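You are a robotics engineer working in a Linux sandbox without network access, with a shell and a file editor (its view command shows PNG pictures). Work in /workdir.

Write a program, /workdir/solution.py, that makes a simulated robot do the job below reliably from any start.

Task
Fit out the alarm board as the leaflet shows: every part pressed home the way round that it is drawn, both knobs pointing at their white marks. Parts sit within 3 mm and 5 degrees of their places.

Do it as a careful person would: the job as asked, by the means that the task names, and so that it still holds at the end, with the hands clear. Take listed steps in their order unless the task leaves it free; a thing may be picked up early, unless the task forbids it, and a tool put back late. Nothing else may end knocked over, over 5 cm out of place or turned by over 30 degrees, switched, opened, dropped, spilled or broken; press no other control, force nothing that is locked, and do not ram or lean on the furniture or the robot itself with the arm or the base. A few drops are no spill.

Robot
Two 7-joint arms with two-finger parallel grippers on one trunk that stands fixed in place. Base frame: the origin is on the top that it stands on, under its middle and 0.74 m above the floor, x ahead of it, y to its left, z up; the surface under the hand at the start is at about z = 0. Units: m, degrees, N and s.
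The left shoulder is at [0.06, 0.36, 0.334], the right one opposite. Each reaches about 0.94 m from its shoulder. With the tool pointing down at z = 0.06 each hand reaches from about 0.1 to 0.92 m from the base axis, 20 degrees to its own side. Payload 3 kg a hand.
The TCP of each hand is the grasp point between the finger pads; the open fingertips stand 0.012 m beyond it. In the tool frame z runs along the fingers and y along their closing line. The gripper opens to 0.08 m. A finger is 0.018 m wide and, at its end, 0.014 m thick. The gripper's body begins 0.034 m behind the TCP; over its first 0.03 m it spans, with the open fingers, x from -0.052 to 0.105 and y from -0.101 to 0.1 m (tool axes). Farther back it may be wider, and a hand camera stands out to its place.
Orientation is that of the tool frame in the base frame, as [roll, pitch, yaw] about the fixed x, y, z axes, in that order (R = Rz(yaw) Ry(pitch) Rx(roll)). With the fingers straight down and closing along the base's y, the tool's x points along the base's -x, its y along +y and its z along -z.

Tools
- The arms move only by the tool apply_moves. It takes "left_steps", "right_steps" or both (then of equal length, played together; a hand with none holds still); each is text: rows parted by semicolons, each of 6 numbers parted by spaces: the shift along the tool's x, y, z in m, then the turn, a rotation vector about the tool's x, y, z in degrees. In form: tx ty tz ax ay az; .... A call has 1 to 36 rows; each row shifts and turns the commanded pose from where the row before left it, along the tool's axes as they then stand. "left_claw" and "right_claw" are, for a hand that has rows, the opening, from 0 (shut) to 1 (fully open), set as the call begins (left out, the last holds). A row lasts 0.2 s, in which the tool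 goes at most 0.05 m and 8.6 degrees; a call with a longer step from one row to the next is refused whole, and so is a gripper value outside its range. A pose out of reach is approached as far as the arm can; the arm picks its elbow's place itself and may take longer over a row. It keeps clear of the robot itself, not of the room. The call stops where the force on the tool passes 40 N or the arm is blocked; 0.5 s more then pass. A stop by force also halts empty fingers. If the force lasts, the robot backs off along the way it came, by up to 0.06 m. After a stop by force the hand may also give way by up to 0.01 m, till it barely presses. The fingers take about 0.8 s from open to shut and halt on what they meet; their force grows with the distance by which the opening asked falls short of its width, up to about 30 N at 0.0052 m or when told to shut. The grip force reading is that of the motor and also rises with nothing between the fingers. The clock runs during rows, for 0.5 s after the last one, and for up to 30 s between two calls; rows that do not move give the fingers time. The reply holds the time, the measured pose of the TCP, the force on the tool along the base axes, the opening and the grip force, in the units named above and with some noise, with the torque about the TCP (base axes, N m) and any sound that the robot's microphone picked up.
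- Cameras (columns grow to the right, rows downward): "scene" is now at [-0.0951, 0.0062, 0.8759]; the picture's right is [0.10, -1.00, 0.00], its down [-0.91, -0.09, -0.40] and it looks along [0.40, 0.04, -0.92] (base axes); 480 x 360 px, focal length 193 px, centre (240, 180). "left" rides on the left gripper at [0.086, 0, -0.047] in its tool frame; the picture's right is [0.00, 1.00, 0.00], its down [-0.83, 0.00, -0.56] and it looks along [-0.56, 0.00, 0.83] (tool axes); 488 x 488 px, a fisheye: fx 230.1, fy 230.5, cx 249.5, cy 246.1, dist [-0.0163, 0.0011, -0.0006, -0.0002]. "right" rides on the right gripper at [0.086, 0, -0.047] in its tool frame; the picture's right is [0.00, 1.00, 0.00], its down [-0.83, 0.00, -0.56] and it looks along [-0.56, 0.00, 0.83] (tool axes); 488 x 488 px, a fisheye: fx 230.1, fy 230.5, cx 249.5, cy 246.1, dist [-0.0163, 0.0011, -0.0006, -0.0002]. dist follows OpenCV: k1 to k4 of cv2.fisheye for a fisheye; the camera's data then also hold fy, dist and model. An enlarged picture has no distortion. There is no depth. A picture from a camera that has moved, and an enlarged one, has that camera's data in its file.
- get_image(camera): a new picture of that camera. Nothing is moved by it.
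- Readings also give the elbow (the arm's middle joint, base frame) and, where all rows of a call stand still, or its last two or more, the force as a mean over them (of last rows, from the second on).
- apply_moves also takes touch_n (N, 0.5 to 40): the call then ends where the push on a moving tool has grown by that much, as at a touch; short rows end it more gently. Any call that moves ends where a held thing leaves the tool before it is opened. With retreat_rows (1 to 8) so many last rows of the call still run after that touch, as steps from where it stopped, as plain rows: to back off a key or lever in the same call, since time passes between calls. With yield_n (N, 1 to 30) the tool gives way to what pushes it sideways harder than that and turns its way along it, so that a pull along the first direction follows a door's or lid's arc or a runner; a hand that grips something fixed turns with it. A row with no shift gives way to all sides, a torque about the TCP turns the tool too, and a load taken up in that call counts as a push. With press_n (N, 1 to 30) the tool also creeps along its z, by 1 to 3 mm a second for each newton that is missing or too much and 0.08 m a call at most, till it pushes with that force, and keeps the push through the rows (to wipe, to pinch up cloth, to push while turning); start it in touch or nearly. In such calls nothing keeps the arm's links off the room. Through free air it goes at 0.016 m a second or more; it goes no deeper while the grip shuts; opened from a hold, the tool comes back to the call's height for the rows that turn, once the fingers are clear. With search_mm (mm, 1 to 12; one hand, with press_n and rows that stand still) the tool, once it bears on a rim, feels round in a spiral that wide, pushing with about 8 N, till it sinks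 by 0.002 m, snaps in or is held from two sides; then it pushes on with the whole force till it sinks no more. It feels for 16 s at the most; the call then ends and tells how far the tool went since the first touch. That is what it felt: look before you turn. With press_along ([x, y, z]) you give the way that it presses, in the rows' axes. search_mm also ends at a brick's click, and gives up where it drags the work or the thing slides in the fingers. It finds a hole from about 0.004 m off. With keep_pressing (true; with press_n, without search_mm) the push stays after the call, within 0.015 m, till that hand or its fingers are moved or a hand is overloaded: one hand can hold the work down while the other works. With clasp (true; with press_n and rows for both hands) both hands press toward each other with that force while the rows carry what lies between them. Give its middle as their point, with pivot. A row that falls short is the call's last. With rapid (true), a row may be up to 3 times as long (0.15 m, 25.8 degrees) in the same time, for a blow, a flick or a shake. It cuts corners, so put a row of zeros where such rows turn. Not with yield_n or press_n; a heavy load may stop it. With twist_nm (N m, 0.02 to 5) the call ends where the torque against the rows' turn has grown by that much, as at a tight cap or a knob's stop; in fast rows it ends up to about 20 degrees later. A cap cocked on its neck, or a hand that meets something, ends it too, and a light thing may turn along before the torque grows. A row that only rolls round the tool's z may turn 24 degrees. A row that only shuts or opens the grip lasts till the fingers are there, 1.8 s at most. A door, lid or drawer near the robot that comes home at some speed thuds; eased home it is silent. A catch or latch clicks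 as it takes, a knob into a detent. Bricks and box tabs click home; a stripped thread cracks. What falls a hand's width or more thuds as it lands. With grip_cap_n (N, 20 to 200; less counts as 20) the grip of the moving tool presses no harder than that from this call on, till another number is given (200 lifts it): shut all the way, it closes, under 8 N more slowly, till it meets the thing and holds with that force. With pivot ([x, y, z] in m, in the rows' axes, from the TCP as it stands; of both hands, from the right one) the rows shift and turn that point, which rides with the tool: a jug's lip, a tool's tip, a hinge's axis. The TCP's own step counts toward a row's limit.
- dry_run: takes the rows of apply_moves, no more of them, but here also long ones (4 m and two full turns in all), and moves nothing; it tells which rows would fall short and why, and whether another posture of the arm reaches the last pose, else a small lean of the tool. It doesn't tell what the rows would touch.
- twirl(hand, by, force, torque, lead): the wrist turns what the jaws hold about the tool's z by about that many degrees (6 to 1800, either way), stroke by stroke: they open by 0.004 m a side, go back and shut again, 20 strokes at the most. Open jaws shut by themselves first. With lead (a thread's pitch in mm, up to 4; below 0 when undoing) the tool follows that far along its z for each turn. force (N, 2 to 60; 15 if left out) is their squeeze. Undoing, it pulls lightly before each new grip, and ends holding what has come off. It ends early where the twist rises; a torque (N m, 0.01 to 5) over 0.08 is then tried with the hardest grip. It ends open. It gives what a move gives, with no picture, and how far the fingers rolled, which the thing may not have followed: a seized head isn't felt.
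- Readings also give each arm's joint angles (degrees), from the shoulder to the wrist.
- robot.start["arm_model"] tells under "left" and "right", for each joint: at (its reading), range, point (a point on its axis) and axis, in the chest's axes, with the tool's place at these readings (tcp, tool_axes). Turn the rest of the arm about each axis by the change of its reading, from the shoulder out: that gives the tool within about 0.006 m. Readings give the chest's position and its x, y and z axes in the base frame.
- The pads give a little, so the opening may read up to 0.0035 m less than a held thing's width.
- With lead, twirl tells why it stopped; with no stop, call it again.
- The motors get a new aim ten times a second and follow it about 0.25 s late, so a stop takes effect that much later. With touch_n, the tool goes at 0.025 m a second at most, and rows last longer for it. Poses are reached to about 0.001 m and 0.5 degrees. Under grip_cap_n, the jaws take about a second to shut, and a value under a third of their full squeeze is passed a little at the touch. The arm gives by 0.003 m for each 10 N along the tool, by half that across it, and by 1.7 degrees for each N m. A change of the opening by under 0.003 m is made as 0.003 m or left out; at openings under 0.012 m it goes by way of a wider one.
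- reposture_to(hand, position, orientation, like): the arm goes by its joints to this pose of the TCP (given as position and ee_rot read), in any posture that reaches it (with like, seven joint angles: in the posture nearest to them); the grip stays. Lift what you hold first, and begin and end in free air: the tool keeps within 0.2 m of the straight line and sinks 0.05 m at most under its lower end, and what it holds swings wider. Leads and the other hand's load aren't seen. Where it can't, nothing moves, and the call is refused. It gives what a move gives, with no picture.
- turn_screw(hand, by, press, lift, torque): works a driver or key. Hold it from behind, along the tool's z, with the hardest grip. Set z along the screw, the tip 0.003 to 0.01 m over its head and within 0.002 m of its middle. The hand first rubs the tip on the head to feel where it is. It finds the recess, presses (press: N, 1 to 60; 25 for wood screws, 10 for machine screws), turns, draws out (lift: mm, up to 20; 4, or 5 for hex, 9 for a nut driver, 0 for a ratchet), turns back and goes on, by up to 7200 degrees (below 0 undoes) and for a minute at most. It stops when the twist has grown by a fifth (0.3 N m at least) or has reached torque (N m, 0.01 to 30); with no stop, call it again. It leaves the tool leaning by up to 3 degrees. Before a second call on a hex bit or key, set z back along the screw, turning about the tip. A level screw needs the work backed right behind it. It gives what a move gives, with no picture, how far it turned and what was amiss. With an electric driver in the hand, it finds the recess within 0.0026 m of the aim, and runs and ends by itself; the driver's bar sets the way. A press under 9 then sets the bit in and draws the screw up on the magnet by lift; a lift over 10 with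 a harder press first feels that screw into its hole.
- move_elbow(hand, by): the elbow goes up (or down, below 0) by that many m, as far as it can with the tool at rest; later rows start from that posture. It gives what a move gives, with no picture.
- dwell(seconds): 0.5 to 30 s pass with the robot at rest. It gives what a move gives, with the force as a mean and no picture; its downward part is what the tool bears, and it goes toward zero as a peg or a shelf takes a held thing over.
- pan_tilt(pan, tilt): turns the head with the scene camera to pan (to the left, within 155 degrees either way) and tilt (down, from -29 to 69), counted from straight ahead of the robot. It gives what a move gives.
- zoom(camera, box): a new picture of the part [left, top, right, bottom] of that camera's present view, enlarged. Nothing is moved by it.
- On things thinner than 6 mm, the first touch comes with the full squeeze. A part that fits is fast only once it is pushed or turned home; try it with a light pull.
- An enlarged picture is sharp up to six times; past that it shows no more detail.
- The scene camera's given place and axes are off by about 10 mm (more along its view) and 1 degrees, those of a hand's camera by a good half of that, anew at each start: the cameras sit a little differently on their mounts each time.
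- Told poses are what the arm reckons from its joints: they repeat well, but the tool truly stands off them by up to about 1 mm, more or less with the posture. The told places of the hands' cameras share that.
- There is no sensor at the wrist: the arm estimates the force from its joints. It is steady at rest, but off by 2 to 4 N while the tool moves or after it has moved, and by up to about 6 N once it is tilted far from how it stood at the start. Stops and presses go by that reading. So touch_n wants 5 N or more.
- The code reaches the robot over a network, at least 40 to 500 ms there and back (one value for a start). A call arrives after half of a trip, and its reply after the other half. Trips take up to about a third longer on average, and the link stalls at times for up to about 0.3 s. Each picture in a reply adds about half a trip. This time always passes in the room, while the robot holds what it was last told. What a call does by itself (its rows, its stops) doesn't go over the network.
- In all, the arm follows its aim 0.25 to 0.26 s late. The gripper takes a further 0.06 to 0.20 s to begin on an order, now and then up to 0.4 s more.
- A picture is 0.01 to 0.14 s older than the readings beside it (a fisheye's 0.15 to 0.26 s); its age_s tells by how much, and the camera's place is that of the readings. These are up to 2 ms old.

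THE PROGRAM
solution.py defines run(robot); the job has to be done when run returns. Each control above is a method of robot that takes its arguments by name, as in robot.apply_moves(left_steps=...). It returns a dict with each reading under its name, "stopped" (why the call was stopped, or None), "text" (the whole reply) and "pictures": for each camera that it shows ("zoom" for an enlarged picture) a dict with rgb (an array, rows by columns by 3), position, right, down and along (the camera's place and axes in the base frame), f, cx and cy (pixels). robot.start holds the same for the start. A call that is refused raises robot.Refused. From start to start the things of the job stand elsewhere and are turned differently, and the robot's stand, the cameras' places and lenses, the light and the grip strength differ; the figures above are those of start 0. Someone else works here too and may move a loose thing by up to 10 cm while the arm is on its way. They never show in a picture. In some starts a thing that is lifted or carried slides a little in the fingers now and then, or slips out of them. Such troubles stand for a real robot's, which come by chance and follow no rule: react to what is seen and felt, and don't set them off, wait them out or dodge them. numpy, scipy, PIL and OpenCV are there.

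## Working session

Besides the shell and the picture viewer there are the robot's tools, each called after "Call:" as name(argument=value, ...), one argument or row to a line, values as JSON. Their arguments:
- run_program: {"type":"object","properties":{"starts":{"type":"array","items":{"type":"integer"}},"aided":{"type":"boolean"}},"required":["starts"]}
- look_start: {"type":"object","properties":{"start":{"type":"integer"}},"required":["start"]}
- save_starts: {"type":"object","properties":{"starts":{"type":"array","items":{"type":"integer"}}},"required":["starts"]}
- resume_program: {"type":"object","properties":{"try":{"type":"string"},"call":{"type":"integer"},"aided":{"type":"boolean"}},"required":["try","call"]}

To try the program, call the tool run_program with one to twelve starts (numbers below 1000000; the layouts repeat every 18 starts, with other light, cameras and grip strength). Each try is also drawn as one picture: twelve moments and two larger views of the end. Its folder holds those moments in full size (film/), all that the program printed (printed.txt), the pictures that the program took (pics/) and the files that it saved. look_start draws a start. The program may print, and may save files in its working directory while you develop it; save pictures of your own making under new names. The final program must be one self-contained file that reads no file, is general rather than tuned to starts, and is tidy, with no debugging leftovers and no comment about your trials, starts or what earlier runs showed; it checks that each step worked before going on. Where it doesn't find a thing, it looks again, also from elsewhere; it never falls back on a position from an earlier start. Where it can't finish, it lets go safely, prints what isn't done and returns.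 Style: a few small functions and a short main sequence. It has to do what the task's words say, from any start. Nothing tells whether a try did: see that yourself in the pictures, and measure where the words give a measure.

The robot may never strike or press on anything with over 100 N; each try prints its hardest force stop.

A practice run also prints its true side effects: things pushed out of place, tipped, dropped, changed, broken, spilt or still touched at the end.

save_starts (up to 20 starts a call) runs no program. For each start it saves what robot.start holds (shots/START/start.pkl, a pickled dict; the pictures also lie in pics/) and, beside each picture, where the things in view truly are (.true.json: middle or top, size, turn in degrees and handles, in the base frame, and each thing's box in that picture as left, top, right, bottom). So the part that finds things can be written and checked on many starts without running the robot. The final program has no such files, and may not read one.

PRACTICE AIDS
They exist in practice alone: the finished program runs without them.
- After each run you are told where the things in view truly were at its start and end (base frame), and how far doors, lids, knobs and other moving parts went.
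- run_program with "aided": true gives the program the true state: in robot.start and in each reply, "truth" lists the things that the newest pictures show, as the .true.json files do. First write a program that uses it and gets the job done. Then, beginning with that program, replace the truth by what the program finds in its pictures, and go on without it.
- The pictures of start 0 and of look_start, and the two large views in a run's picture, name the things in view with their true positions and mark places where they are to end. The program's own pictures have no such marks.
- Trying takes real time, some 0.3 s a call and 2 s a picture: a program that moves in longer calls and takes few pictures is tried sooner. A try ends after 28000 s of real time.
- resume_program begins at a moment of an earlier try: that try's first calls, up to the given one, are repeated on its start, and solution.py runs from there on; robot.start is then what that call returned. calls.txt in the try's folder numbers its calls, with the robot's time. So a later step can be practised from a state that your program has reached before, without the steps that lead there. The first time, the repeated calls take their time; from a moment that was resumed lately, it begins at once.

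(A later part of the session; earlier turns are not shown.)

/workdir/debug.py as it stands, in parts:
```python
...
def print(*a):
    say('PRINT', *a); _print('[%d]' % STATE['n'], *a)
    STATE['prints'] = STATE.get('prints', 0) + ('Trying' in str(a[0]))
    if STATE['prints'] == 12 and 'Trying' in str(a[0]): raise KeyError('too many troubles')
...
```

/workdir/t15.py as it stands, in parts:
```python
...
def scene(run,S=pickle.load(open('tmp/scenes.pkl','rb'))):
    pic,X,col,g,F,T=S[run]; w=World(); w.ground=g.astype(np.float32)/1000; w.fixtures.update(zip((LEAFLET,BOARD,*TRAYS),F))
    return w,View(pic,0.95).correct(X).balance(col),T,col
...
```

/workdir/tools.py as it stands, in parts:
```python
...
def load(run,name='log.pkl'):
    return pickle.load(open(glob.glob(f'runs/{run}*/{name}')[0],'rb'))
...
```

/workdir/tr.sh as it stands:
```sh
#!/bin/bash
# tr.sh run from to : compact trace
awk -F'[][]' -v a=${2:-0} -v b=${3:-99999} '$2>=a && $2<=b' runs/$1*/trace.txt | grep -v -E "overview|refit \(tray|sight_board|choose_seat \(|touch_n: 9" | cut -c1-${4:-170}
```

```bash
cd /workdir && python3 - <<E
import pickle,numpy as np
d=pickle.load(open('shots/0/start.pkl','rb'))
m=d['arm_model']['left']
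for k,v in m.items(): print(k,v)
print(d['text'][:3000])
E
grep -n "choose_grasp" runs/01[345]*/trace.txt | cut -c1-200
```

```text
at [6.74, -22.28, 4.67, 144.02, 2.07, 58.22, 9.96]
range [[-164.0, 164.0], [-99.0, 99.0], [-164.0, 164.0], [6.0, 174.0], [-164.0, 164.0], [-33.0, 179.0], [-209.0, 119.0]]
point [[0.06, 0.36, 0.0], [0.06, 0.36, 0.0], [-0.059, 0.3741, 0.2925], [0.0158, 0.3585, 0.3236], [0.3795, 0.2915, 0.1914], [0.3795, 0.2915, 0.1914], [0.4662, 0.2763, 0.0843]]
axis [[0.0, 0.0, -1.0], [0.1173, 0.9931, 0.0], [0.3764, -0.0445, -0.9254], [0.1918, 0.981, 0.0309], [-0.8371, 0.1471, 0.5269], [0.1732, 0.9849, 0.0002], [0.0003, -0.0003, 1.0]]
slides [False, False, False, False, False, False, False]
tcp [0.4662, 0.2763, -0.0157]
tool_axes [[-1.0, 0.0002, 0.0003], [0.0002, 1.0, 0.0003], [-0.0003, 0.0003, -1.0]]
clock: 0.0
left_position: [0.4663, 0.2763, 0.3184]
left_ee_rot: [-180.0, 0.0, 180.0]
left_contact_force: [0.0, 0.0, 0.0]
left_moment: [0.0, 0.0, 0.0]
left_gripper_width: 0.0799
left_grip_force: 0.0
left_joint angles: [6.7, -22.3, 4.7, 144.0, 2.1, 58.2, 10.0]
left_elbow: [0.0161, 0.358, 0.6581]
right_position: [0.5951, -0.1716, 0.2879]
right_ee_rot: [180.0, 0.0, 180.0]
right_contact_force: [0.0, 0.0, 0.0]
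right_moment: [0.0, 0.0, 0.0]
right_gripper_width: 0.0799
right_grip_force: 0.1
right_joint angles: [14.7, 5.9, 4.8, 118.0, -0.6, 56.1, 19.8]
right_elbow: [0.169, -0.3241, 0.64]
chest position: [0.0001, -0.0002, 0.3341]
chest axes: [[1.0, 0.0, 0.0], [0.0, 1.0, 0.0], [0.0, 0.0, 1.0]]
head pan, tilt: [5.5, 66.2]
runs/013_start0/trace.txt:24:[83 0] choose_grasp ('right', 'q', [ 62.,  45.,   6.,  90.,  -6.,  45., -28.]), 'tip', [0., 0., 8.]), 'in-part 0', 'world 0', 'w 37.0') 0s
runs/013_start0/trace.txt:139:[593 0] choose_grasp ('right', 'q', [ 59.,  38.,   7., 103.,  -6.,  40., -21.]), 'tip', [-0. ,  0. ,  9.5]), 'in-part 0', 'world 1', 'w 18.8') 1s
runs/013_start0/trace.txt:163:[646 0] choose_grasp ('left', 'q', [ 65.,   5.,   3., 158.,   1.,  18.,  83.]), 'tip', [0. , 0. , 9.5]), 'in-part 0', 'world 1', 'w 18.8') 1s
runs/013_start0/trace.txt:190:[700 0] choose_grasp ('left', 'q', [ 66.,   5.,   3., 156.,  -2.,  22.,  86.]), 'tip', [0. , 0. , 9.5]), 'in-part 0', 'world 4', 'w 18.8') 1s
runs/013_start0/trace.txt:217:[753 0] choose_grasp ('left', 'q', [ 66.,   5.,   3., 158.,  -2.,  19.,  85.]), 'tip', [0. , 0. , 9.5]), 'in-part 0', 'world 2', 'w 18.8') 1s
runs/013_start0/trace.txt:241:[806 0] choose_grasp ('left', 'q', [ 60.,   4.,   9., 159.,  -4.,  18., -93.]), 'tip', [-0. ,  0. ,  9.5]), 'in-part 0', 'world 1', 'w 18.8') 1s
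runs/013_start0/trace.txt:268:[857 0] choose_grasp ('left', 'q', [ 60.,   4.,   9., 158.,  -3.,  20., -94.]), 'tip', [-0. ,  0. ,  9.5]), 'in-part 0', 'world 2', 'w 18.8') 1s
runs/013_start0/trace.txt:295:[908 0] choose_grasp ('left', 'q', [ 63.,   4.,   7., 158.,  -5.,  20., -92.]), 'tip', [-0. ,  0. ,  9.5]), 'in-part 0', 'world 2', 'w 18.8') 1s
runs/013_start0/trace.txt:321:[961 0] choose_grasp ('left', 'q', [ 61.,   4.,   9., 160.,  -4.,  17., -93.]), 'tip', [-0. ,  0. ,  9.5]), 'in-part 0', 'world 1', 'w 18.8') 1s
runs/013_start0/trace.txt:349:[1013 0] choose_grasp ('right', 'q', [ 54.,  52.,  17.,  86.,  17.,  29., -70.]), 'tip', [ 0. ,  1.8, 15.1]), 'in-part 64', 'world 26', 'w 22.0') 0s
runs/013_start0/trace.txt:362:[1041 0] choose_grasp ('right', 'q', [ 46.,  23.,   6., 130.,  -6.,  26., -22.]), 'tip', [ 0.,  0., 12.]), 'in-part 0', 'world 0', 'w 22.0') 2s
runs/013_start0/trace.txt:386:[1093 0] choose_grasp ('left', 'q', [ 50.,   5.,   7., 156.,  -1.,  19., -19.]), 'tip', [-0. , -0. , 13.3]), 'in-part 0', 'world 0', 'w 22.0') 3s
runs/013_start0/trace.txt:411:[1146 0] choose_grasp ('left', 'q', [ 50.,   5.,   6., 156.,  -1.,  19., -20.]), 'tip', [-0. , -0. , 13.3]), 'in-part 0', 'world 0', 'w 22.0') 3s
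runs/013_start0/trace.txt:435:[1198 0] choose_grasp ('left', 'q', [ 51.,   5.,   5., 157.,  -1.,  17., -20.]), 'tip', [ 0. ,  0. , 13.3]), 'in-part 0', 'world 1', 'w 22.0') 3s
runs/013_start0/trace.txt:459:[1251 0] choose_grasp ('left', 'q', [ 49.,   5.,   7., 157.,  -1.,  17., -20.]), 'tip', [-0., -0., 12.]), 'in-part 0', 'world 1', 'w 22.0') 3s
runs/013_start0/trace.txt:486:[1304 0] choose_grasp ('left', 'q', [ 46.,   6.,   8., 157.,  -2.,  18., -19.]), 'tip', [ 0.,  0., 12.]), 'in-part 0', 'world 0', 'w 22.0') 3s
runs/013_start0/trace.txt:510:[1344 0] choose_grasp ('left', 'q', [ 60.,  33.,   5., 112.,  -4.,  35.,  27.]), 'tip', [ 0., -0., 11.]), 'in-part 0', 'world 0', 'w 23.0') 7s
runs/013_start0/trace.txt:624:[1854 0] choose_grasp ('right', 'q', [ 56.,  45.,   6.,  89.,  -6.,  46., -26.]), 'tip', [-0.,  0., 11.]), 'in-part 0', 'world 0', 'w 24.9') 2s
runs/013_start0/trace.txt:647:[1900 0] choose_grasp ('right', 'q', [ 28.,   4.,  -3., 162.,  -0.,  13.,  78.]), 'tip', [-5. ,  0. , 10.3]), 'in-part 0', 'world 0', 'w 20.0') 2s
runs/013_start0/trace.txt:672:[1953 0] choose_grasp ('left', 'q', [ 42.,   3.,   5., 161.,  -1.,  17.,  47.]), 'tip', [-5. , -0. , 10.3]), 'in-part 0', 'world 0', 'w 20.0') 2s
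runs/013_start0/trace.txt:696:[1994 0] choose_grasp ('left', 'q', [  49.,   32.,    6.,  113.,   -6.,   36., -103.]), 'tip', [-4. ,  0. , 14.8]), 'in-part 0', 'world 1', 'w 21.0') 1s
runs/013_start0/trace.txt:721:[2047 0] choose_grasp ('right', 'q', [ 58.,  15.,   6., 141.,  -5.,  24.,   8.]), 'tip', [-4. ,  0. , 14.8]), 'in-part 0', 'world 1', 'w 21.0') 3s
runs/013_start0/trace.txt:746:[2100 0] choose_grasp ('right', 'q', [ 58.,  15.,   7., 140.,  -5.,  24.,  -8.]), 'tip', [-4. ,  0. , 14.8]), 'in-part 0', 'world 1', 'w 21.0') 4s
runs/013_start0/trace.txt:768:[2140 0] choose_grasp ('right', 'q', [ 37.,  16.,   0., 145., -18.,  19., -83.]), 'tip', [-4. ,  0. , 16.4]), 'in-part 96', 'world 6', 'w 22.0') 0s
runs/013_start0/trace.txt:784:[2166 0] choose_grasp ('right', 'q', [-27.,  32.,  51., 156., -35.,  -3., -44.]), 'tip', [-1.8,  0. , 15.1]), 'in-part 64', 'world 26', 'w 22.0') 0s
runs/013_start0/trace.txt:799:[2200 0] choose_grasp ('left', 'q', [ 63.,  26.,   3., 124.,  -3.,  30.,  74.]), 'tip', [-0., -0., 12.]), 'in-part 0', 'world 0', 'w 16.0') 1s
runs/013_start0/trace.txt:824:[2249 0] choose_grasp ('right', 'q', [ 68.,  34.,   8., 112.,  -9.,  36., -98.]), 'tip', [0., 0., 4.]), 'in-part 0', 'world 1', 'w 20.0') 1s
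runs/013_start0/trace.txt:845:[2289 0] choose_grasp ('right', 'q', [ 42.,   0.,  25., 165.,  -0.,  15.,  10.]), 'tip', [0., 0., 4.]), 'in-part 0', 'world 0', 'w 20.0') 6s
runs/014_start0/trace.txt:24:[83] choose_grasp (right, q, [ 62., 45.,  6., 90., -6., 45., -28.]), tip, [0., 0., 8.]), in-part 0, world 0, w 37.0) 0s
runs/014_start0/trace.txt:40:[124] choose_grasp (right, q, [ 61., 38.,  5., 103., -6., 40., -21.]), tip, [-0. , 0. , 9.5]), in-part 0, world 0, w 18.8) 1s
runs/014_start0/trace.txt:56:[166] choose_grasp (right, q, [ 54., 51., 18., 88., 15., 25., -70.]), tip, [ 0. , 1.8, 15.1]), in-part 64, world 27, w 22.0) 0s
runs/014_start0/trace.txt:66:[195] choose_grasp (right, q, [ 45., 30.,  3., 118., -4., 33., 16.]), tip, [-0., 0., 12.]), in-part 0, world 1, w 17.0) 1s
runs/014_start0/trace.txt:83:[242] choose_grasp (left, q, [ 59., 33.,  6., 112., -5., 35., -14.]), tip, [ 0., -0., 11.]), in-part 0, world 0, w 23.0) 6s
runs/014_start0/trace.txt:99:[282] choose_grasp (left, q, [ 47.,  9.,  2., 151., -1., 21., 54.]), tip, [ 0., 0., 11.]), in-part 0, world 1, w 23.0) 6s
runs/014_start0/trace.txt:116:[323] choose_grasp (left, q, [ 10.,  3.,  6., 164., -1., 14., -72.]), tip, [ 0., 0., 11.]), in-part 0, world 0, w 24.9) 2s
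runs/014_start0/trace.txt:132:[364] choose_grasp (left, q, [ 54., 38.,  6., 103., -6., 40., -34.]), tip, [-5. , -0. , 10.3]), in-part 0, world 0, w 20.0) 2s
runs/014_start0/trace.txt:149:[405] choose_grasp (left, q, [ 48.,  32.,  7., 113.,  -6.,  36., -118.]), tip, [-4. , 0. , 14.8]), in-part 0, world 1, w 21.0) 1s
runs/014_start0/trace.txt:167:[446] choose_grasp (left, q, [ 47., 28.,  3., 127., -6., 20., 13.]), tip, [-4. , 0. , 16.4]), in-part 96, world 6, w 22.0) 0s
runs/014_start0/trace.txt:177:[473] choose_grasp (left, q, [ 38.,  37.,  22., 107., -26.,  66., -188.]), tip, [-1.8, 0. , 15.1]), in-part 64, world 26, w 22.0) 0s
runs/014_start0/trace.txt:188:[502] choose_grasp (left, q, [ 61., 28.,  8., 120., -6., 33., -65.]), tip, [-0., -0., 12.]), in-part 0, world 1, w 16.0) 1s
runs/014_start0/trace.txt:204:[547] choose_grasp (right, q, [ 68., 33.,  8., 113., -9., 34., -98.]), tip, [0., 0., 2.]), in-part 0, world 1, w 20.0) 1s
runs/014_start0/trace.txt:227:[597] choose_grasp (right, q, [ 67.,  2., -3., 163., -1., 15., 40.]), tip, [0., 0., 2.]), in-part 0, world 0, w 20.0) 7s
runs/014_start0/trace.txt:238:[622] choose_grasp (right, q, [ 64.,  1., -0., 163., -1., 16., 38.]), tip, [0., 0., 4.]), in-part 0, world 1, w 20.0) 7s
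runs/014_start0/trace.txt:247:[649] choose_grasp (right, q, [ 53., 44., 24., 98., -25., 44., -60.]), tip, [ 0. , -0. , 5.3]), in-part 0, world 1, w 20.0) 2s
runs/014_start0/trace.txt:265:[698] choose_grasp TROUBLE no hand can take it
runs/014_start0/trace.txt:278:[724] choose_grasp TROUBLE no hand can take it
runs/014_start0/trace.txt:291:[750] choose_grasp TROUBLE no hand can take it
runs/014_start0/trace.txt:336:[923] choose_grasp TROUBLE no hand can take it
runs/014_start0/trace.txt:349:[948] choose_grasp TROUBLE no hand can take it
runs/014_start0/trace.txt:362:[974] choose_grasp TROUBLE no hand can take it
runs/014_start0/trace.txt:375:[1000] choose_grasp TROUBLE no hand can take it
runs/014_start0/trace.txt:431:[1198] choose_grasp (left, q, [ 55.,  42.,  20., 100., -20.,  42., -101.]), tip, [0., 0., 4.]), in-part 0, world 0, w 16.0) 2s
runs/014_start0/trace.txt:448:[1238] choose_grasp (left, q, [ 56., 50., 19., 84., -11., 52., -29.]), tip, [0., 0., 4.]), in-part 0, world 7, w 16.0) 0s
runs/014_start0/trace.txt:467:[1278] choose_grasp (left, q, [ 60.,  9.,  7., 151., -1., 19., 37.]), tip, [ 0., -0., 4.]), in-part 0, world 1, w 20.0) 4s
runs/014_start0/trace.txt:478:[1304] choose_grasp (left, q, [ 63.,  9.,  5., 151., -2., 20., 48.]), tip, [ 0., -0., 4.]), in-part 0, world 0, w 20.0) 4s
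runs/014_start0/trace.txt:489:[1328] choose_grasp (left, q, [ 63.,  9.,  5., 151., -2., 20., 47.]), tip, [ 0., -0., 4.]), in-part 0, world 0, w 20.0) 4s
runs/014_start0/trace.txt:500:[1353] choose_grasp (left, q, [ 61.,  9.,  7., 151., -3., 20., 50.]), tip, [ 0., -0., 4.]), in-part 0, world 0, w 20.0) 3s
runs/014_start0/trace.txt:511:[1378] choose_grasp (left, q, [ 63.,  9.,  5., 151., -3., 20., 48.]), tip, [ 0., -0., 4.]), in-part 0, world 0, w 20.0) 3s
runs/014_start0/trace.txt:522:[1403] choose_grasp (left, q, [ 62.,  9.,  6., 151., -4., 20., 49.]), tip, [ 0., -0., 4.]), in-part 0, world 0, w 20.0) 3s
runs/014_start0/trace.txt:533:[1428] choose_grasp (left, q, [ 63.,  9.,  5., 151., -3., 20., 48.]), tip, [ 0., -0., 4.]), in-part 0, world 0, w 20.0) 3s
runs/014_start0/trace.txt:544:[1453] choose_grasp (left, q, [ 63.,  9.,  5., 151., -3., 20., 50.]), tip, [ 0., -0., 4.]), in-part 0, world 0, w 20.0) 3s
runs/014_start0/trace.txt:555:[1478] choose_grasp (left, q, [ 62.,  9.,  6., 151., -3., 19., 48.]), tip, [ 0., -0., 4.]), in-part 0, world 0, w 20.0) 3s
runs/014_start0/trace.txt:567:[1503] choose_grasp (left, q, [ 61.,  9.,  7., 151., -4., 20., 48.]), tip, [ 0., -0., 4.]), in-part 0, world 0, w 20.0) 3s
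runs/015_start1/trace.txt:23:[84] choose_grasp (right, q, [ 56., 67., 30., 56., -31., 64., -14.]), tip, [0. , 0. , 8.2]), in-part 0, world 0, w 14.0) 1s
runs/015_start1/trace.txt:40:[124] choose_grasp (right, q, [ 46.,  62.,  33.,  67., -34.,  61., -188.]), tip, [0. , 0. , 9.5]), in-part 0, world 1, w 18.8) 1s
runs/015_start1/trace.txt:57:[171] choose_grasp (left, q, [ -68.,  19.,  7., 159., -124., -26.,  8.]), tip, [ 0. , 1.3, 16.7]), in-part 64, world 27, w 22.0) 0s
runs/015_start2/trace.txt:32:[116] choose_grasp (right, q, [ 62., 27.,  4., 123., -6., 32., 53.]), tip, [-0. , 0. , 8.2]), in-part 0, world 2, w 14.0) 1s
runs/015_start2/trace.txt:49:[158] choose_grasp (right, q, [56., 55., 2., 71., -3., 54., 92.]), tip, [-0. , 0. , 9.5]), in-part 0, world 1, w 18.8) 1s
runs/015_start2/trace.txt:69:[199] choose_grasp (right, q, [ 43., 19., 14., 144., -1.,  7., -19.]), tip, [ 0. , 1.5, 15.7]), in-part 100, world 11, w 22.0) 0s
runs/015_start2/trace.txt:80:[226] choose_grasp (right, q, [-10., 32., 43., 148., -30., -5., -34.]), tip, [-0. , -2.7, 14.7]), in-part 64, world 26, w 22.0) 0s
runs/015_start2/trace.txt:90:[254] choose_grasp (right, q, [ 39., 17.,  4., 140., -1., 27., 20.]), tip, [-0.2, 0. , 13. ]), in-part 4, world 4, w 17.0) 2s
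runs/015_start2/trace.txt:108:[299] choose_grasp (left, q, [64., 43., 5., 94., -5., 44., 29.]), tip, [-0., -0., 11.]), in-part 0, world 0, w 23.0) 2s
runs/015_start2/trace.txt:125:[339] choose_grasp (left, q, [ 22.,  9.,  6., 153., -3., 18., -59.]), tip, [ 0. , 0. , 11.6]), in-part 0, world 0, w 24.9) 1s
runs/015_start2/trace.txt:147:[379] choose_grasp (left, q, [ 49., 11.,  5., 147., -7., 21., -26.]), tip, [ 0. , 0. , 11.6]), in-part 0, world 2, w 24.9) 1s
runs/015_start2/trace.txt:157:[404] choose_grasp (right, q, [ -3.,  4.,  4., 162., -0., 14., -73.]), tip, [-5. , 0. , 10.7]), in-part 0, world 0, w 20.0) 2s
runs/015_start2/trace.txt:177:[450] choose_grasp (right, q, [ 17.,  1., -3., 167., -4.,  8., -43.]), tip, [-4. , 0. , 15.2]), in-part 0, world 4, w 21.0) 0s
runs/015_start2/trace.txt:195:[490] choose_grasp (left, q, [58., 48., 5., 99., -3., 4., -4.]), tip, [-2.6, 0. , 14.5]), in-part 60, world 30, w 22.0) 0s
runs/015_start2/trace.txt:205:[528] choose_grasp (left, q, [ 52., 38.,  0., 103., -6., 38., 69.]), tip, [ 0.1, -0. , 17.5]), in-part 4, world 4, w 22.0) 0s
runs/015_start2/trace.txt:222:[579] choose_grasp (right, q, [ 70., 23.,  6., 133., -7., 24., 19.]), tip, [-0., 0., 4.]), in-part 0, world 1, w 20.0) 3s
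runs/015_start2/trace.txt:241:[623] choose_grasp (right, q, [ 79., 24.,  8., 135.,  4., 11., -32.]), tip, [-0.6, 0.3, 4.1]), in-part 10, world 11, w 20.0) 1s
runs/015_start2/trace.txt:263:[679] choose_grasp (left, q, [ 49.,  64.,  39.,  71., -11.,  67., -115.]), tip, [0., 0., 6.]), in-part 28, world 28, w 16.0) 0s
runs/015_start2/trace.txt:277:[712] choose_grasp (left, q, [ 48.,  67.,  43.,  68., -17.,  70., -112.]), tip, [0., 0., 6.]), in-part 28, world 28, w 16.0) 0s
runs/015_start2/trace.txt:291:[745] choose_grasp (left, q, [ 51.,  62.,  35.,  72.,  -8.,  66., -117.]), tip, [0. , 0.6, 7.1]), in-part 28, world 27, w 16.0) 0s
runs/015_start2/trace.txt:305:[779] choose_grasp (left, q, [ 46.,  68.,  46.,  68., -19.,  70., -111.]), tip, [0., 0., 6.]), in-part 28, world 28, w 16.0) 0s
runs/015_start2/trace.txt:319:[812] choose_grasp (left, q, [ 48.,  67.,  43.,  67., -17.,  71., -112.]), tip, [0. , 0.6, 7.1]), in-part 28, world 28, w 16.0) 0s
runs/015_start2/trace.txt:333:[845] choose_grasp (left, q, [ 49.,  64.,  39.,  71., -11.,  67., -115.]), tip, [0., 0., 6.]), in-part 28, world 28, w 16.0) 0s
runs/015_start2/trace.txt:347:[878] choose_grasp (left, q, [ 48.,  66.,  42.,  69., -15.,  69., -113.]), tip, [0., 0., 6.]), in-part 28, world 28, w 16.0) 0s
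runs/015_start2/trace.txt:361:[911] choose_grasp (left, q, [ 46.,  68.,  46.,  68., -19.,  70., -111.]), tip, [0., 0., 6.]), in-part 28, world 28, w 16.0) 0s
runs/015_start2/trace.txt:375:[944] choose_grasp (left, q, [ 46.,  68.,  46.,  68., -19.,  70., -111.]), tip, [0., 0., 6.]), in-part 28, world 28, w 16.0) 0s
runs/015_start2/trace.txt:389:[977] choose_grasp (left, q, [ 46.,  68.,  45.,  68., -19.,  70., -111.]), tip, [0., 0., 6.]), in-part 28, world 28, w 16.0) 0s
runs/015_start2/trace.txt:403:[1010] choose_grasp (left, q, [ 52., 60., 32., 73., -28., 53., -63.]), tip, [0. , 0.1, 4.5]), in-part 4, world 5, w 16.0) 1s
runs/015_start2/trace.txt:420:[1049] choose_grasp (left, q, [ 57., 42., 15., 98., -20., 41., -96.]), tip, [0. , 0. , 4.5]), in-part 0, world 3, w 16.0) 1s
runs/015_start2/trace.txt:444:[1097] choose_grasp (left, q, [ 60.,  9.,  5., 152., -2., 19.,  6.]), tip, [0., 0., 4.]), in-part 0, world 1, w 20.0) 2s
```

```bash
cd /workdir && ./tr.sh 015_start1 150 200 220; echo; ./tr.sh 015_start2 570 690 220; grep -n "reposture" runs/015_start1/calls.txt | sed -n '1,3p'; sed -n '170,190p' runs/015_start1/calls.txt | cut -c1-300
```

```text
[150]  pressed True controller tool-home [ 1.7 0.5 -0.3][ 0. -0.1 0.1] F [ -1.5 -0.4 -10.9] w 17.7
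[154] refit (board, [85], [311.7 139.6  0.3][ 0.1 -0.1 95.4]) 0s
[154] is_home (controller, np.True_, [57], [0.1, 0.5, 0.3, 0.3])) 0s
[154] ===== relay
[171] settle (relay, True, [86, 86, 86, 73, 40, 69, 86, 69], [290.5, 446.4, 13.6]), up, [0.0, 1.0, -0.01], yaw -145.4) 1s
[171] choose_grasp (left, q, [ -68.,  19.,  7., 159., -124., -26.,  8.]), tip, [ 0. , 1.3, 16.7]), in-part 64, world 27, w 22.0) 0s
[179] take_hold ([91], width 20.9) 1s
[182] check_hold ([78, 78, 82], [-2.3 0.2 1.3][2.5 8. 4.4], w 20.9) 0s
[182] choose_seat None 0s
[182] choose_rest ([ 65., 13.,  9., 154., -29., 68.,  1.]), [187.1, 168.5, 24.5]), slant 56, up 0) 1s
[185]  REFUSED reposture_to it found no way there; nothing moved [0.18233030635003822, 0.16948900851657955, 0.10930775611783267]
[187]  REFUSED reposture_to it found no way there; nothing moved [0.40667533463158256, 0.10053959881980451, 0.19499302836241983]
[188]  REFUSED reposture_to it found no way there; nothing moved [0.3140252433499236, 0.3119563862626675, 0.3392497414488659]
[188] PRINT Trying again: the left arm found no way
[188] choose_rest ([ 70., 15.,  6., 151., -27., 70., -0.]), [187.1, 148.5, 24.5]), slant 56, up 0) 1s
[190]  REFUSED reposture_to it found no way there; nothing moved [0.41262269895471104, 0.09111052655924168, 0.20768485318433916]
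[191]  REFUSED reposture_to it found no way there; nothing moved [0.3135242266029646, 0.31173248117548097, 0.3392499568893639]
[192]  REFUSED reposture_to it found no way there; nothing moved [0.3135242266029646, 0.31173248117548097, 0.3392499568893639]
[192] PRINT Trying again: the left arm found no way
[192] choose_rest ([ 67., 11.,  7., 157., -29., 67.,  1.]), [187.1, 188.5, 24.5]), slant 56, up 0) 1s
[193]  REFUSED reposture_to it found no way there; nothing moved [0.31352422661362217, 0.31173248117301844, 0.33925008730982553]
[193] PRINT Trying again: the left arm found no way
[193] choose_rest ([ 69., 10.,  4., 161., -30., 65.,  1.]), [187.1, 208.5, 24.5]), slant 56, up 0) 1s
[194]  REFUSED reposture_to it found no way there; nothing moved [0.31352422663854207, 0.3117324811672588, 0.339250392261964]
[194] PRINT Trying again: the left arm found no way
[194] choose_rest ([ 62., 13.,  6., 154., -13., 69.,  4.]), [172. , 188.3, 24.5]), slant 56, up 0) 1s
[196]  REFUSED reposture_to it found no way there; nothing moved [0.42467888535199827, 0.11159180636882671, 0.2081302088486935]
[198]  REFUSED reposture_to it found no way there; nothing moved [0.4249756655861393, 0.11193134956215411, 0.20832081742473563]
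[199]  REFUSED reposture_to it found no way there; nothing moved [0.3138460471425976, 0.3120189920463246, 0.3392507884344258]
[199] PRINT Trying again: the left arm found no way
[199] choose_rest ([ 60., 11.,  6., 157., -15., 68.,  4.]), [172. , 208.3, 24.5]), slant 56, up 0) 1s

[579] settle (knob, True, [94, 94, 70, 69, 73, 68, 73, 69], [182.7, 143.6,  8.6]), up, [-0.0, 0.01, 1.0], yaw -102.7) 1s
[579] choose_grasp (right, q, [ 70., 23.,  6., 133., -7., 24., 19.]), tip, [-0., 0., 4.]), in-part 0, world 1, w 20.0) 3s
[588] take_hold ([94], width 19.2) 4s
[591] check_hold ([88, 88, 28], [ 0.3 0.2 -0.9][ 0.3 0.3 -0.7], w 19.2) 0s
[594] check_hold ([88, 88, 22], [ 0.1 -0.1 0. ][ 0. -0. -0.2], w 19.2) 0s
[596] refit (board, [90], [279.5 -62.5 -0.1][ 0.1 -0.1 -86.9]) 0s
[599] check_hold ([91, 90, 33], [ 0.1 -0.2 -0.1][ 0.  0.2 -0.2], w 19.2) 0s
[601] refit (board, [83], [279.2 -62.4 -0. ][ 0.1 -0.1 -86.9]) 0s
[603]  apply_moves {touch_n: 6} z 46.3 F [0.2, -0.9, 1.0] stopped in row 4 (right hand): the force on the tool changed by as much as was asked; the commanded pose now lies on the rows lin
[604]  apply_moves {press_n: 25} z 36.9 F [-3.1, -6.0, 25.7] snap 
[605]  pressed True knob tool-home [ 1.7 -0.2 -0.4][ 0.2 -0.1 0.3] F [ 2.7 -0.7 -9.7] w 19.2
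[609] refit (board, [89], [278.9 -62.9 -0.1][ 0.1  0. -86.6]) 0s
[609] is_home (knob, np.True_, [90], [ 0.1, -0.1, 1. , 0.3])) 0s
[609] ===== knob
[612]  REFUSED reposture_to it found no way there; nothing moved [0.08047137588649733, 0.18858541196482037, 0.14591061811059253]
[614]  REFUSED reposture_to it found no way there; nothing moved [0.08047137588649733, 0.18858541196482037, 0.14591061811059253]
[615]  REFUSED reposture_to it found no way there; nothing moved [0.03721029429670941, 0.14452653913566377, 0.14668196691252627]
[623] settle (knob, True, [92, 92, 72, 68, 68, 68, 69, 66], [ 82.5, 180.1,  8.3]), up, [-0.0, 0.02, 1.0], yaw -36.1) 1s
[623] choose_grasp (right, q, [ 79., 24.,  8., 135.,  4., 11., -32.]), tip, [-0.6, 0.3, 4.1]), in-part 10, world 11, w 20.0) 1s
[631] take_hold ([97], width 19.2) 1s
[634] check_hold ([96, 97, 51], [ 0.4 0.1 -0.1][-0.1 -0.3 -0.4], w 19.2) 0s
[638] check_hold ([87, 88, 58], [ 0.2 -0.2 -0.2][-0.1 0.1 -0.2], w 19.2) 0s
[640] refit (board, [85], [278.7 -62.9 -0. ][ 0.1 -0.2 -86.6]) 0s
[643] check_hold ([90, 89, 88], [ 0.  0.1 -0. ][-0.  0.  0.1], w 19.2) 0s
[645] refit (board, [85], [278.4 -62.9  0.3][ 0.2 -0.1 -86.6]) 0s
[647]  apply_moves {touch_n: 6} z 46.6 F [-0.2, -2.8, -0.2] stopped in row 4 (right hand): the force on the tool changed by as much as was asked; the commanded pose now lies on the rows lin
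[648]  apply_moves {press_n: 25} z 37.3 F [-1.7, -3.6, 27.4] snap 
[649]  pressed True knob tool-home [ 1.4 -1.1 -0.2][-0. -0.2 -0.1] F [-0.9 2.3 -5.6] w 19.2
[653] refit (board, [85], [278.4 -63.3  0.2][ 0.1 -0.2 -86.4]) 0s
[653] is_home (knob, np.False_, [91], [ 0.1, -0.1, 0.3, -2.5])) 0s
[653] ===== knob
[662] refit (board, [92], [278.3 -63.5  0.5][ -0.1 -0.1 -86.5]) 0s
[662] settle (knob, True, [90, 57, 68, 44, 51, 66, 66, 65], [230. , -26.4, 29.7]), up, [-0.01, 0.01, 1.0], yaw -88.0) 1s
[662] refit (board, [89], [278.3 -63.5  0.5][ -0.1 -0.1 -86.5]) 0s
[662] is_home (knob, np.True_, [90], [ 0. , -0.2, 0.7, -1.6])) 0s
[662] ===== red key
[679] settle (red key, True, [95, 94, 94, 94, 94, 94, 94, 94], [ 176.6, -337.4,  5.8]), up, [0.01, 0.01, 1.0], yaw -103.8) 1s
[679] choose_grasp (left, q, [ 49.,  64.,  39.,  71., -11.,  67., -115.]), tip, [0., 0., 6.]), in-part 28, world 28, w 16.0) 0s
[682]  REFUSED reposture_to it found no way there; nothing moved [0.1821078015380425, -0.3379537489836274, 0.07144825793831144]
[683]  REFUSED reposture_to it found no way there; nothing moved [0.1821078015380425, -0.3379537489836274, 0.07144825793831144]
[685]  REFUSED reposture_to it found no way there; nothing moved [0.18206063224191044, -0.3379597040748096, 0.10147979743908592]
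[685] take_hold TROUBLE the left arm found no way
[685] PRINT Trying again: the left arm found no way
2:2 2.6 s reposture_to
3:3 4.2 s reposture_to
5:5 7.3 s reposture_to
170 298.2 s dwell
171 298.6 s zoom
172 302.4 s reposture_to
173 305.2 s reposture_to
174 306.8 s apply_moves
175 308.2 s dwell
176 308.5 s zoom
177 310.2 s apply_moves
178 312.7 s apply_moves
179 314.1 s apply_moves
180 316.0 s apply_moves
181 317.3 s dwell
182 317.6 s zoom
183 320.7 s reposture_to
184 324.9 s reposture_to
185 326.6 s reposture_to
186 329.8 s reposture_to
187 337.4 s reposture_to
188 339.1 s reposture_to
189 342.5 s reposture_to
190 346.1 s reposture_to
```

```bash
cd /workdir && ls runs/015_start1 runs/015_start1/film runs/015_start2; df -h /workdir | tail -1; ls shots; nproc
```

```text
runs/015_start1:
calls.txt
film
film.png
log.pkl
pics
printed.txt
solution.py
trace.txt

runs/015_start1/film:
00_0s.png
01_19s.png
02_36s.png
03_59s.png
04_77s.png
05_106s.png
06_139s.png
07_174s.png
08_206s.png
09_256s.png
10_302s.png
11_370s.png

runs/015_start2:
calls.txt
film
film.png
log.pkl
pics
printed.txt
solution.py
trace.txt
/dev/vda        252G  2.5G   79G   3% /
0
1
10
11
12
13
14
15
16
17
2
3
4
5
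6
7
8
9
2
```

```bash
cd /workdir && python3 - <<E
import json,glob,numpy as np
for s in range(18):
    T={}
    for f in glob.glob('shots/%d/pics/*.true.json'%s):
        d=json.load(open(f)); d=d.get('things',d) if isinstance(d,dict) else d
        for x in d: T[x['name']]=x
    out=[]
    for n,x in T.items():
        c=np.array(x.get('centre',x.get('top',[9,9,9])))
        d=min(np.hypot(c[0]-.06,c[1]-y) for y in (-.36,.36))
        if (d<.21 or c[0]<.12) and max(x.get('size',[0]))<.1: out.append('%s(%.0f,%.0f,%.0f) d%.0f'%(n[:9],*c*1e3,d*1e3))
    print(s,len(T),out)
print(list(T)); print(T['relay'] if 'relay' in T else '')
E
cat t17.py | head -60; ls tmp
```

```text
0 14 ['pointer k(210,234,13) d196']
1 15 []
2 16 ['red key t(177,-338,6) d119', 'yellow ke(252,-367,11) d192']
3 16 []
4 14 []
5 13 []
6 16 ['pointer k(253,351,13) d193', 'yellow ke(248,-275,11) d206']
7 15 []
8 15 ['yellow ke(239,-464,11) d207']
9 13 []
10 15 []
11 16 ['red key t(258,-344,11) d199']
12 14 []
13 13 []
14 14 []
15 11 []
16 15 ['pointer k(257,343,13) d198']
17 16 ['red key t(161,-503,6) d175', 'green key(153,-452,6) d131']
['alarm board', 'memory chip', 'controller module', 'blue relay', 'round siren', 'display module', 'motion sensor', 'smoke sensor', 'green terminal block', 'pointer knob', 'red key top', 'yellow key top', 'green key top', 'alarm leaflet', 'grey parts tray', 'yellow duster']

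from t15 import *
ims=[]
for a in sys.argv[1:]:
    s,name=a.split(':'); name=[n for n in SHAPES if n.startswith(name)][0]; shape=SHAPES[name]
    w,m,T,col=scene('009_start'+s); others=w.things(without=TRUNK)
    for sh,pose in others: m.discount(sh,pose,*((0.3,False) if sh is BOARD or sh in TRAYS else ()))
    t=truths(T,name)[-1]; spots=floor_spots(w.terrain(),t['centre'][:2],0.012,4*MM); G=sorted(glimpses(shape,m,spots,others),key=lambda r:-r[0])
    print(a,t['centre'],t['tilt'],[(int(g[0]*1e6),int(g[1]*100),int(g[2][2,2]*10)) for g in G[:4]])
    u=m.pixels(np.array(t['centre'])).astype(int); cut=lambda im:cv2.resize(cv2.copyMakeBorder(im,60,60,60,60,0)[u[1]+10:u[1]+110,u[0]+10:u[0]+110],None,fx=2.3,fy=2.3,interpolation=cv2.INTER_CUBIC)
    ims+=[cut(m.raw[...,::-1].astype(np.uint8)),cut(classes(m))]
cv2.imwrite('tmp/a.png',mont(ims,6,1))
a.png
b.png
ba.pkl
board.pkl
boardrect.png
c.png
cal0.pkl
cals.pkl
kinem_numeric.py
o.png
o.txt
o1
p0.png
p1.png
p2.png
p3.png
parts004.pkl
parts004b.pkl
rows.pkl
scenes.pkl
v1.py
```

View /workdir/runs/015_start2/film/11_1879s.png

```text
The path /workdir/runs/015_start2/film/11_1879s.png does not exist. Please provide a valid path.
```

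```bash
cd /workdir && ls runs/015_start2/film; python3 - <<E
import json,glob,numpy as np
for f in glob.glob('shots/2/pics/*scene.true.json'):
    d=json.load(open(f)); d=d.get('things',d) if isinstance(d,dict) else d
    for x in d: print({k:v for k,v in x.items() if k!='box'})
E
cat t15.py t14.py | head -70
```

```text
00_0s.png
01_51s.png
02_106s.png
03_181s.png
04_281s.png
05_432s.png
06_594s.png
07_777s.png
08_961s.png
09_1183s.png
10_1456s.png
11_1732s.png
{'name': 'alarm board', 'centre': [0.335, -0.08, 0.016], 'size': [0.212, 0.152, 0.031], 'yaw': -88.0, 'tilt': 0, 'foot_top_z': [0.0, 0.031]}
{'name': 'memory chip', 'centre': [0.297, 0.149, 0.011], 'size': [0.037, 0.014, 0.012], 'yaw': -163.0, 'tilt': 0, 'foot_top_z': [0.005, 0.017]}
{'name': 'controller module', 'centre': [0.469, 0.269, 0.013], 'size': [0.045, 0.019, 0.017], 'yaw': 146.0, 'tilt': 0, 'foot_top_z': [0.005, 0.022]}
{'name': 'blue relay', 'centre': [0.315, 0.07, 0.012], 'size': [0.022, 0.017, 0.024], 'yaw': -15.0, 'tilt': 112, 'foot_top_z': [0.0, 0.025]}
{'name': 'round siren', 'centre': [0.321, -0.275, 0.017], 'size': [0.023, 0.023, 0.023], 'yaw': -113.0, 'tilt': 0, 'foot_top_z': [0.005, 0.028]}
{'name': 'display module', 'centre': [0.425, 0.16, 0.014], 'size': [0.08, 0.036, 0.017], 'yaw': -90.0, 'tilt': 0, 'foot_top_z': [0.006, 0.023]}
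{'name': 'motion sensor', 'centre': [0.407, -0.275, 0.019], 'size': [0.033, 0.025, 0.028], 'yaw': 0.0, 'tilt': 2, 'foot_top_z': [0.005, 0.034]}
{'name': 'smoke sensor', 'centre': [0.425, -0.355, 0.018], 'size': [0.033, 0.022, 0.024], 'yaw': -90.0, 'tilt': 0, 'foot_top_z': [0.006, 0.03]}
{'name': 'green terminal block', 'centre': [0.407, -0.315, 0.013], 'size': [0.016, 0.022, 0.024], 'yaw': -68.0, 'tilt': 90, 'foot_top_z': [0.005, 0.021]}
{'name': 'red key top', 'centre': [0.177, -0.338, 0.006], 'size': [0.016, 0.016, 0.012], 'yaw': 76.0, 'tilt': 0, 'foot_top_z': [0.0, 0.012]}
{'name': 'yellow key top', 'centre': [0.252, -0.367, 0.011], 'size': [0.016, 0.016, 0.012], 'yaw': -59.0, 'tilt': 0, 'foot_top_z': [0.005, 0.017]}
{'name': 'green key top', 'centre': [0.285, -0.275, 0.011], 'size': [0.016, 0.016, 0.012], 'yaw': -90.0, 'tilt': 0, 'foot_top_z': [0.005, 0.017]}
{'name': 'alarm leaflet', 'centre': [0.62, -0.063, 0.133], 'size': [0.42, 0.193, 0.265], 'yaw': -91.0, 'tilt': 0, 'foot_top_z': [0.0, 0.265]}
{'name': 'yellow duster', 'centre': [0.328, -0.593, 0.016], 'corners': [[0.209, -0.658, 0.002], [0.434, -0.631, 0.013], [0.426, -0.546, 0.018], [0.227, -0.541, 0.014]], 'top_z': 0.051, 'own_corners': [[0.415, -0.551, 0.001], [0.434, -0.631, 0.013], [0.223, -0.604, 0.001], [0.283, -0.521, 0.002]], 'lies_open': 0.3}
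{'name': 'grey parts tray', 'centre': [0.355, -0.33, 0.007], 'size': [0.22, 0.28, 0.013], 'yaw': -90.0, 'tilt': 0, 'foot_top_z': [0.0, 0.013]}
{'name': 'beige parts tray', 'centre': [0.355, 0.19, 0.007], 'size': [0.22, 0.28, 0.013], 'yaw': -90.0, 'tilt': 0, 'foot_top_z': [0.0, 0.013]}
from tools import *
from look import *
exec(open('t13.py').read().split('ims=[]')[0])
def scene(run,S=pickle.load(open('tmp/scenes.pkl','rb'))):
    pic,X,col,g,F,T=S[run]; w=World(); w.ground=g.astype(np.float32)/1000; w.fixtures.update(zip((LEAFLET,BOARD,*TRAYS),F))
    return w,View(pic,0.95).correct(X).balance(col),T,col
if __name__=='__main__':
  rows=[]
  for run in RUNS[1:]:
    w,m,T,col=scene(run); raw=View.__new__(View); raw.__dict__.update(m.__dict__); raw.maps=m.maps.copy(); raw.levels={}
    for shape,pose in w.things(without=TRUNK): m.discount(shape,pose,*((0.3,False) if shape is BOARD or shape in TRAYS else ()))
    spots=floor_spots(w.terrain(),(0.35,0),(0.35,0.75),4*MM); spots=spots[m.shows(m.pixels(spots))]
    for name,shape in SHAPES.items():
        for pose,sc in search(shape,[m],spots,[3,3,3,15,15,15],SIDES,keep=8):
            p,share=fit(shape,pose,[raw],[2,2,2,8,8,8],w.things(without=TRUNK),(2,1,1))
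            mid=apply(p,shape.centre); near=min(T.values(),key=lambda t:np.linalg.norm(mid-t['centre'])); d=np.linalg.norm(mid-near['centre'])
            rows.append((run[9:],name,near['name'] if d<0.012 else '-',d<0.012 and near in truths(T,name),sc,share,evidence(shape,p,[m],w.things(without=TRUNK)),p[2,2],near.get('tilt'),p))
  pickle.dump(rows,open('tmp/rows.pkl','wb'))
  for name in SHAPES:
    good=[max([r for r in rows if r[0]==run[9:] and r[1]==name and r[3]],key=lambda r:r[4]+r[5],default=None) for run in RUNS[1:]]
    bad=sorted([r for r in rows if r[1]==name and not r[3]],key=lambda r:-r[4]-r[5])[:5]
    f=lambda r:'%02.0f/%02.0f/%02.0f'%(r[4]*100,r[5]*100,r[6]*100)
    print(name[:6],'G',' '.join(f(r) if r else '--' for r in good)); print('       B',' '.join(f(r)+'(%s %.0f)'%(r[2][:6],r[7]) for r in bad))
from tools import *
from look import *
exec(open('t13.py').read().split('ims=[]')[0])
out=[];scenes={}
for run in RUNS[1:]:
    L=load(run); T=load(run,'truth.pkl'); cal,tc,Bs=pickle.load(open('tmp/cals.pkl','rb'))[run]
    w=World(); v=mk(L[0],0.95); col=v.colour_at(grid((0.14,0),(0.05,0.2),0.01))
    pic=mosaic([p for p in L if p['tag']=='tile']); m=View(pic,0.95).balance(col)
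    P=sight_board(m,Bs['left']); X=Bs['left']@inverse(P); m.correct(X); v.correct(X).balance(col)
    map_ground(w,v); find_fixtures(w,v); sh=[]
    for s in (BOARD,*TRAYS):
        p,f=fit(s,w.fixtures[s],[m],[3,3,1,.3,.3,1],[],(6,4,2,1.5,1)); w.fixtures[s]=level(p); sh.append(f)
    print(run,np.array(sh)); scenes[run]=(pic,X,col,(w.ground*1000).astype(np.int16),[w.fixtures[s] for s in (LEAFLET,BOARD,*TRAYS)],T)
pickle.dump(scenes,open('tmp/scenes.pkl','wb'))
```

Call:
look_start(
  start=17,
)

```text
clock: 0.0
left_position: [0.5538, -0.0785, 0.3479]
left_ee_rot: [180.0, 0.0, 180.0]
left_contact_force: [0.0, 0.0, 0.0]
left_moment: [0.0, 0.0, 0.0]
left_gripper_width: 0.08
left_grip_force: 0.0
left_joint angles: [38.0, 19.5, 4.2, 89.9, -1.5, 70.7, 42.5]
left_elbow: [0.2, 0.2431, 0.6052]
right_position: [0.449, -0.5198, 0.35]
right_ee_rot: [-180.0, 0.0, -180.0]
right_contact_force: [0.0, 0.0, 0.0]
right_moment: [0.0, 0.0, 0.0]
right_gripper_width: 0.08
right_grip_force: 0.1
right_joint angles: [-22.0, -22.9, -0.3, 139.8, -0.1, 63.1, -22.2]
right_elbow: [0.0161, -0.3428, 0.657]
chest position: [0.0001, -0.0001, 0.3341]
chest axes: [[1.0, 0.0, 0.0], [0.0, 1.0, 0.0], [0.0, 0.0, 1.0]]
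head pan, tilt: [-14.2, 62.0]
pictures: runs/016_start17/pics/000_scene.png, runs/016_start17/pics/000_right.png, runs/016_start17/pics/000_left.png
```

View /workdir/runs/015_start2/film/11_1732s.png

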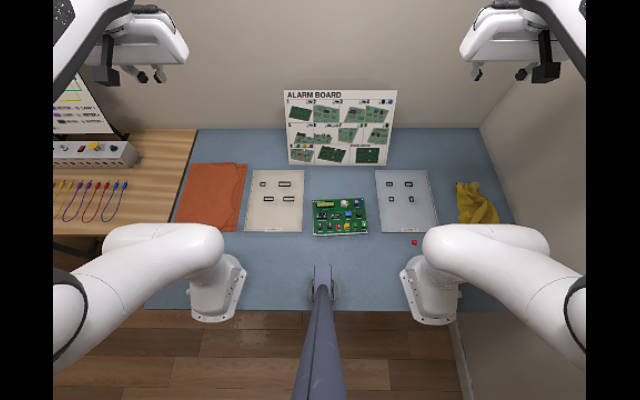

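View /workdir/runs/016_start17/pics/000_scene.png

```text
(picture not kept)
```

```bash
cd /workdir && python3 - <<E
import pickle,glob,numpy as np
S=pickle.load(open('tmp/scenes.pkl','rb'))
print(list(S))
for run,(pic,X,col,g,F,T) in S.items():
    out=[]
    for n,x in T.items():
        c=np.array(x['centre'])
        d=min(np.hypot(c[0]-.06,c[1]-y) for y in (-.36,.36))
        if (d<.21 or c[0]<.12) and max(x.get('size',[1]))<.1: out.append('%s(%.0f,%.0f,%.0f) d%.0f'%(n[:9],*c*1e3,d*1e3))
    print(run,len(T),out)
E
ls shots/2 shots/2/pics; cat runs/015_start2/printed.txt | tail -5; ls runs/009_start8
```

```text
['009_start2', '009_start3', '009_start6', '009_start8', '009_start9', '009_start11', '009_start12', '009_start15', '009_start16', '009_start17']
009_start2 19 ['red key t(177,-338,6) d119', 'yellow ke(252,-367,11) d192', 'pointer k(83,180,8) d181']
009_start3 19 ['pointer k(203,309,8) d152', 'pointer k(162,208,8) d183', 'yellow ke(206,-299,6) d158']
009_start6 19 ['pointer k(253,351,13) d193', 'yellow ke(248,-275,11) d206', 'pointer k(158,243,8) d153', 'red key t(159,-208,6) d181']
009_start8 18 ['yellow ke(239,-464,11) d207']
009_start9 19 ['pointer k(264,386,13) d206', 'pointer k(234,278,13) d192', 'red key t(250,-272,11) d209', 'yellow ke(156,-232,6) d160']
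009_start11 19 ['red key t(258,-344,11) d199']
009_start12 19 ['pointer k(203,287,8) d161', 'red key t(148,-230,6) d157', 'yellow ke(238,-355,6) d178', 'green key(238,-282,11) d194']
009_start15 19 ['pointer k(201,254,13) d176', 'yellow ke(234,-258,11) d202', 'green key(207,-347,11) d148']
009_start16 19 ['pointer k(257,343,13) d198', 'red key t(140,-181,6) d196']
009_start17 19 ['red key t(161,-503,6) d175', 'green key(153,-452,6) d131']
shots/2:
pics
start.pkl

shots/2/pics:
000_left.json
000_left.png
000_left.true.json
000_right.json
000_right.png
000_right.true.json
000_scene.json
000_scene.png
000_scene.true.json
[917] Trying again: the left arm found no way
[950] Trying again: the left arm found no way
[983] Trying again: the left arm found no way
[1115] Not done: red key
calls 1115 clock 1731.6 real 1637 cpu 215
calls.txt
film
film.png
log.pkl
moves.txt
pics
printed.txt
solution.py
truth.pkl
```

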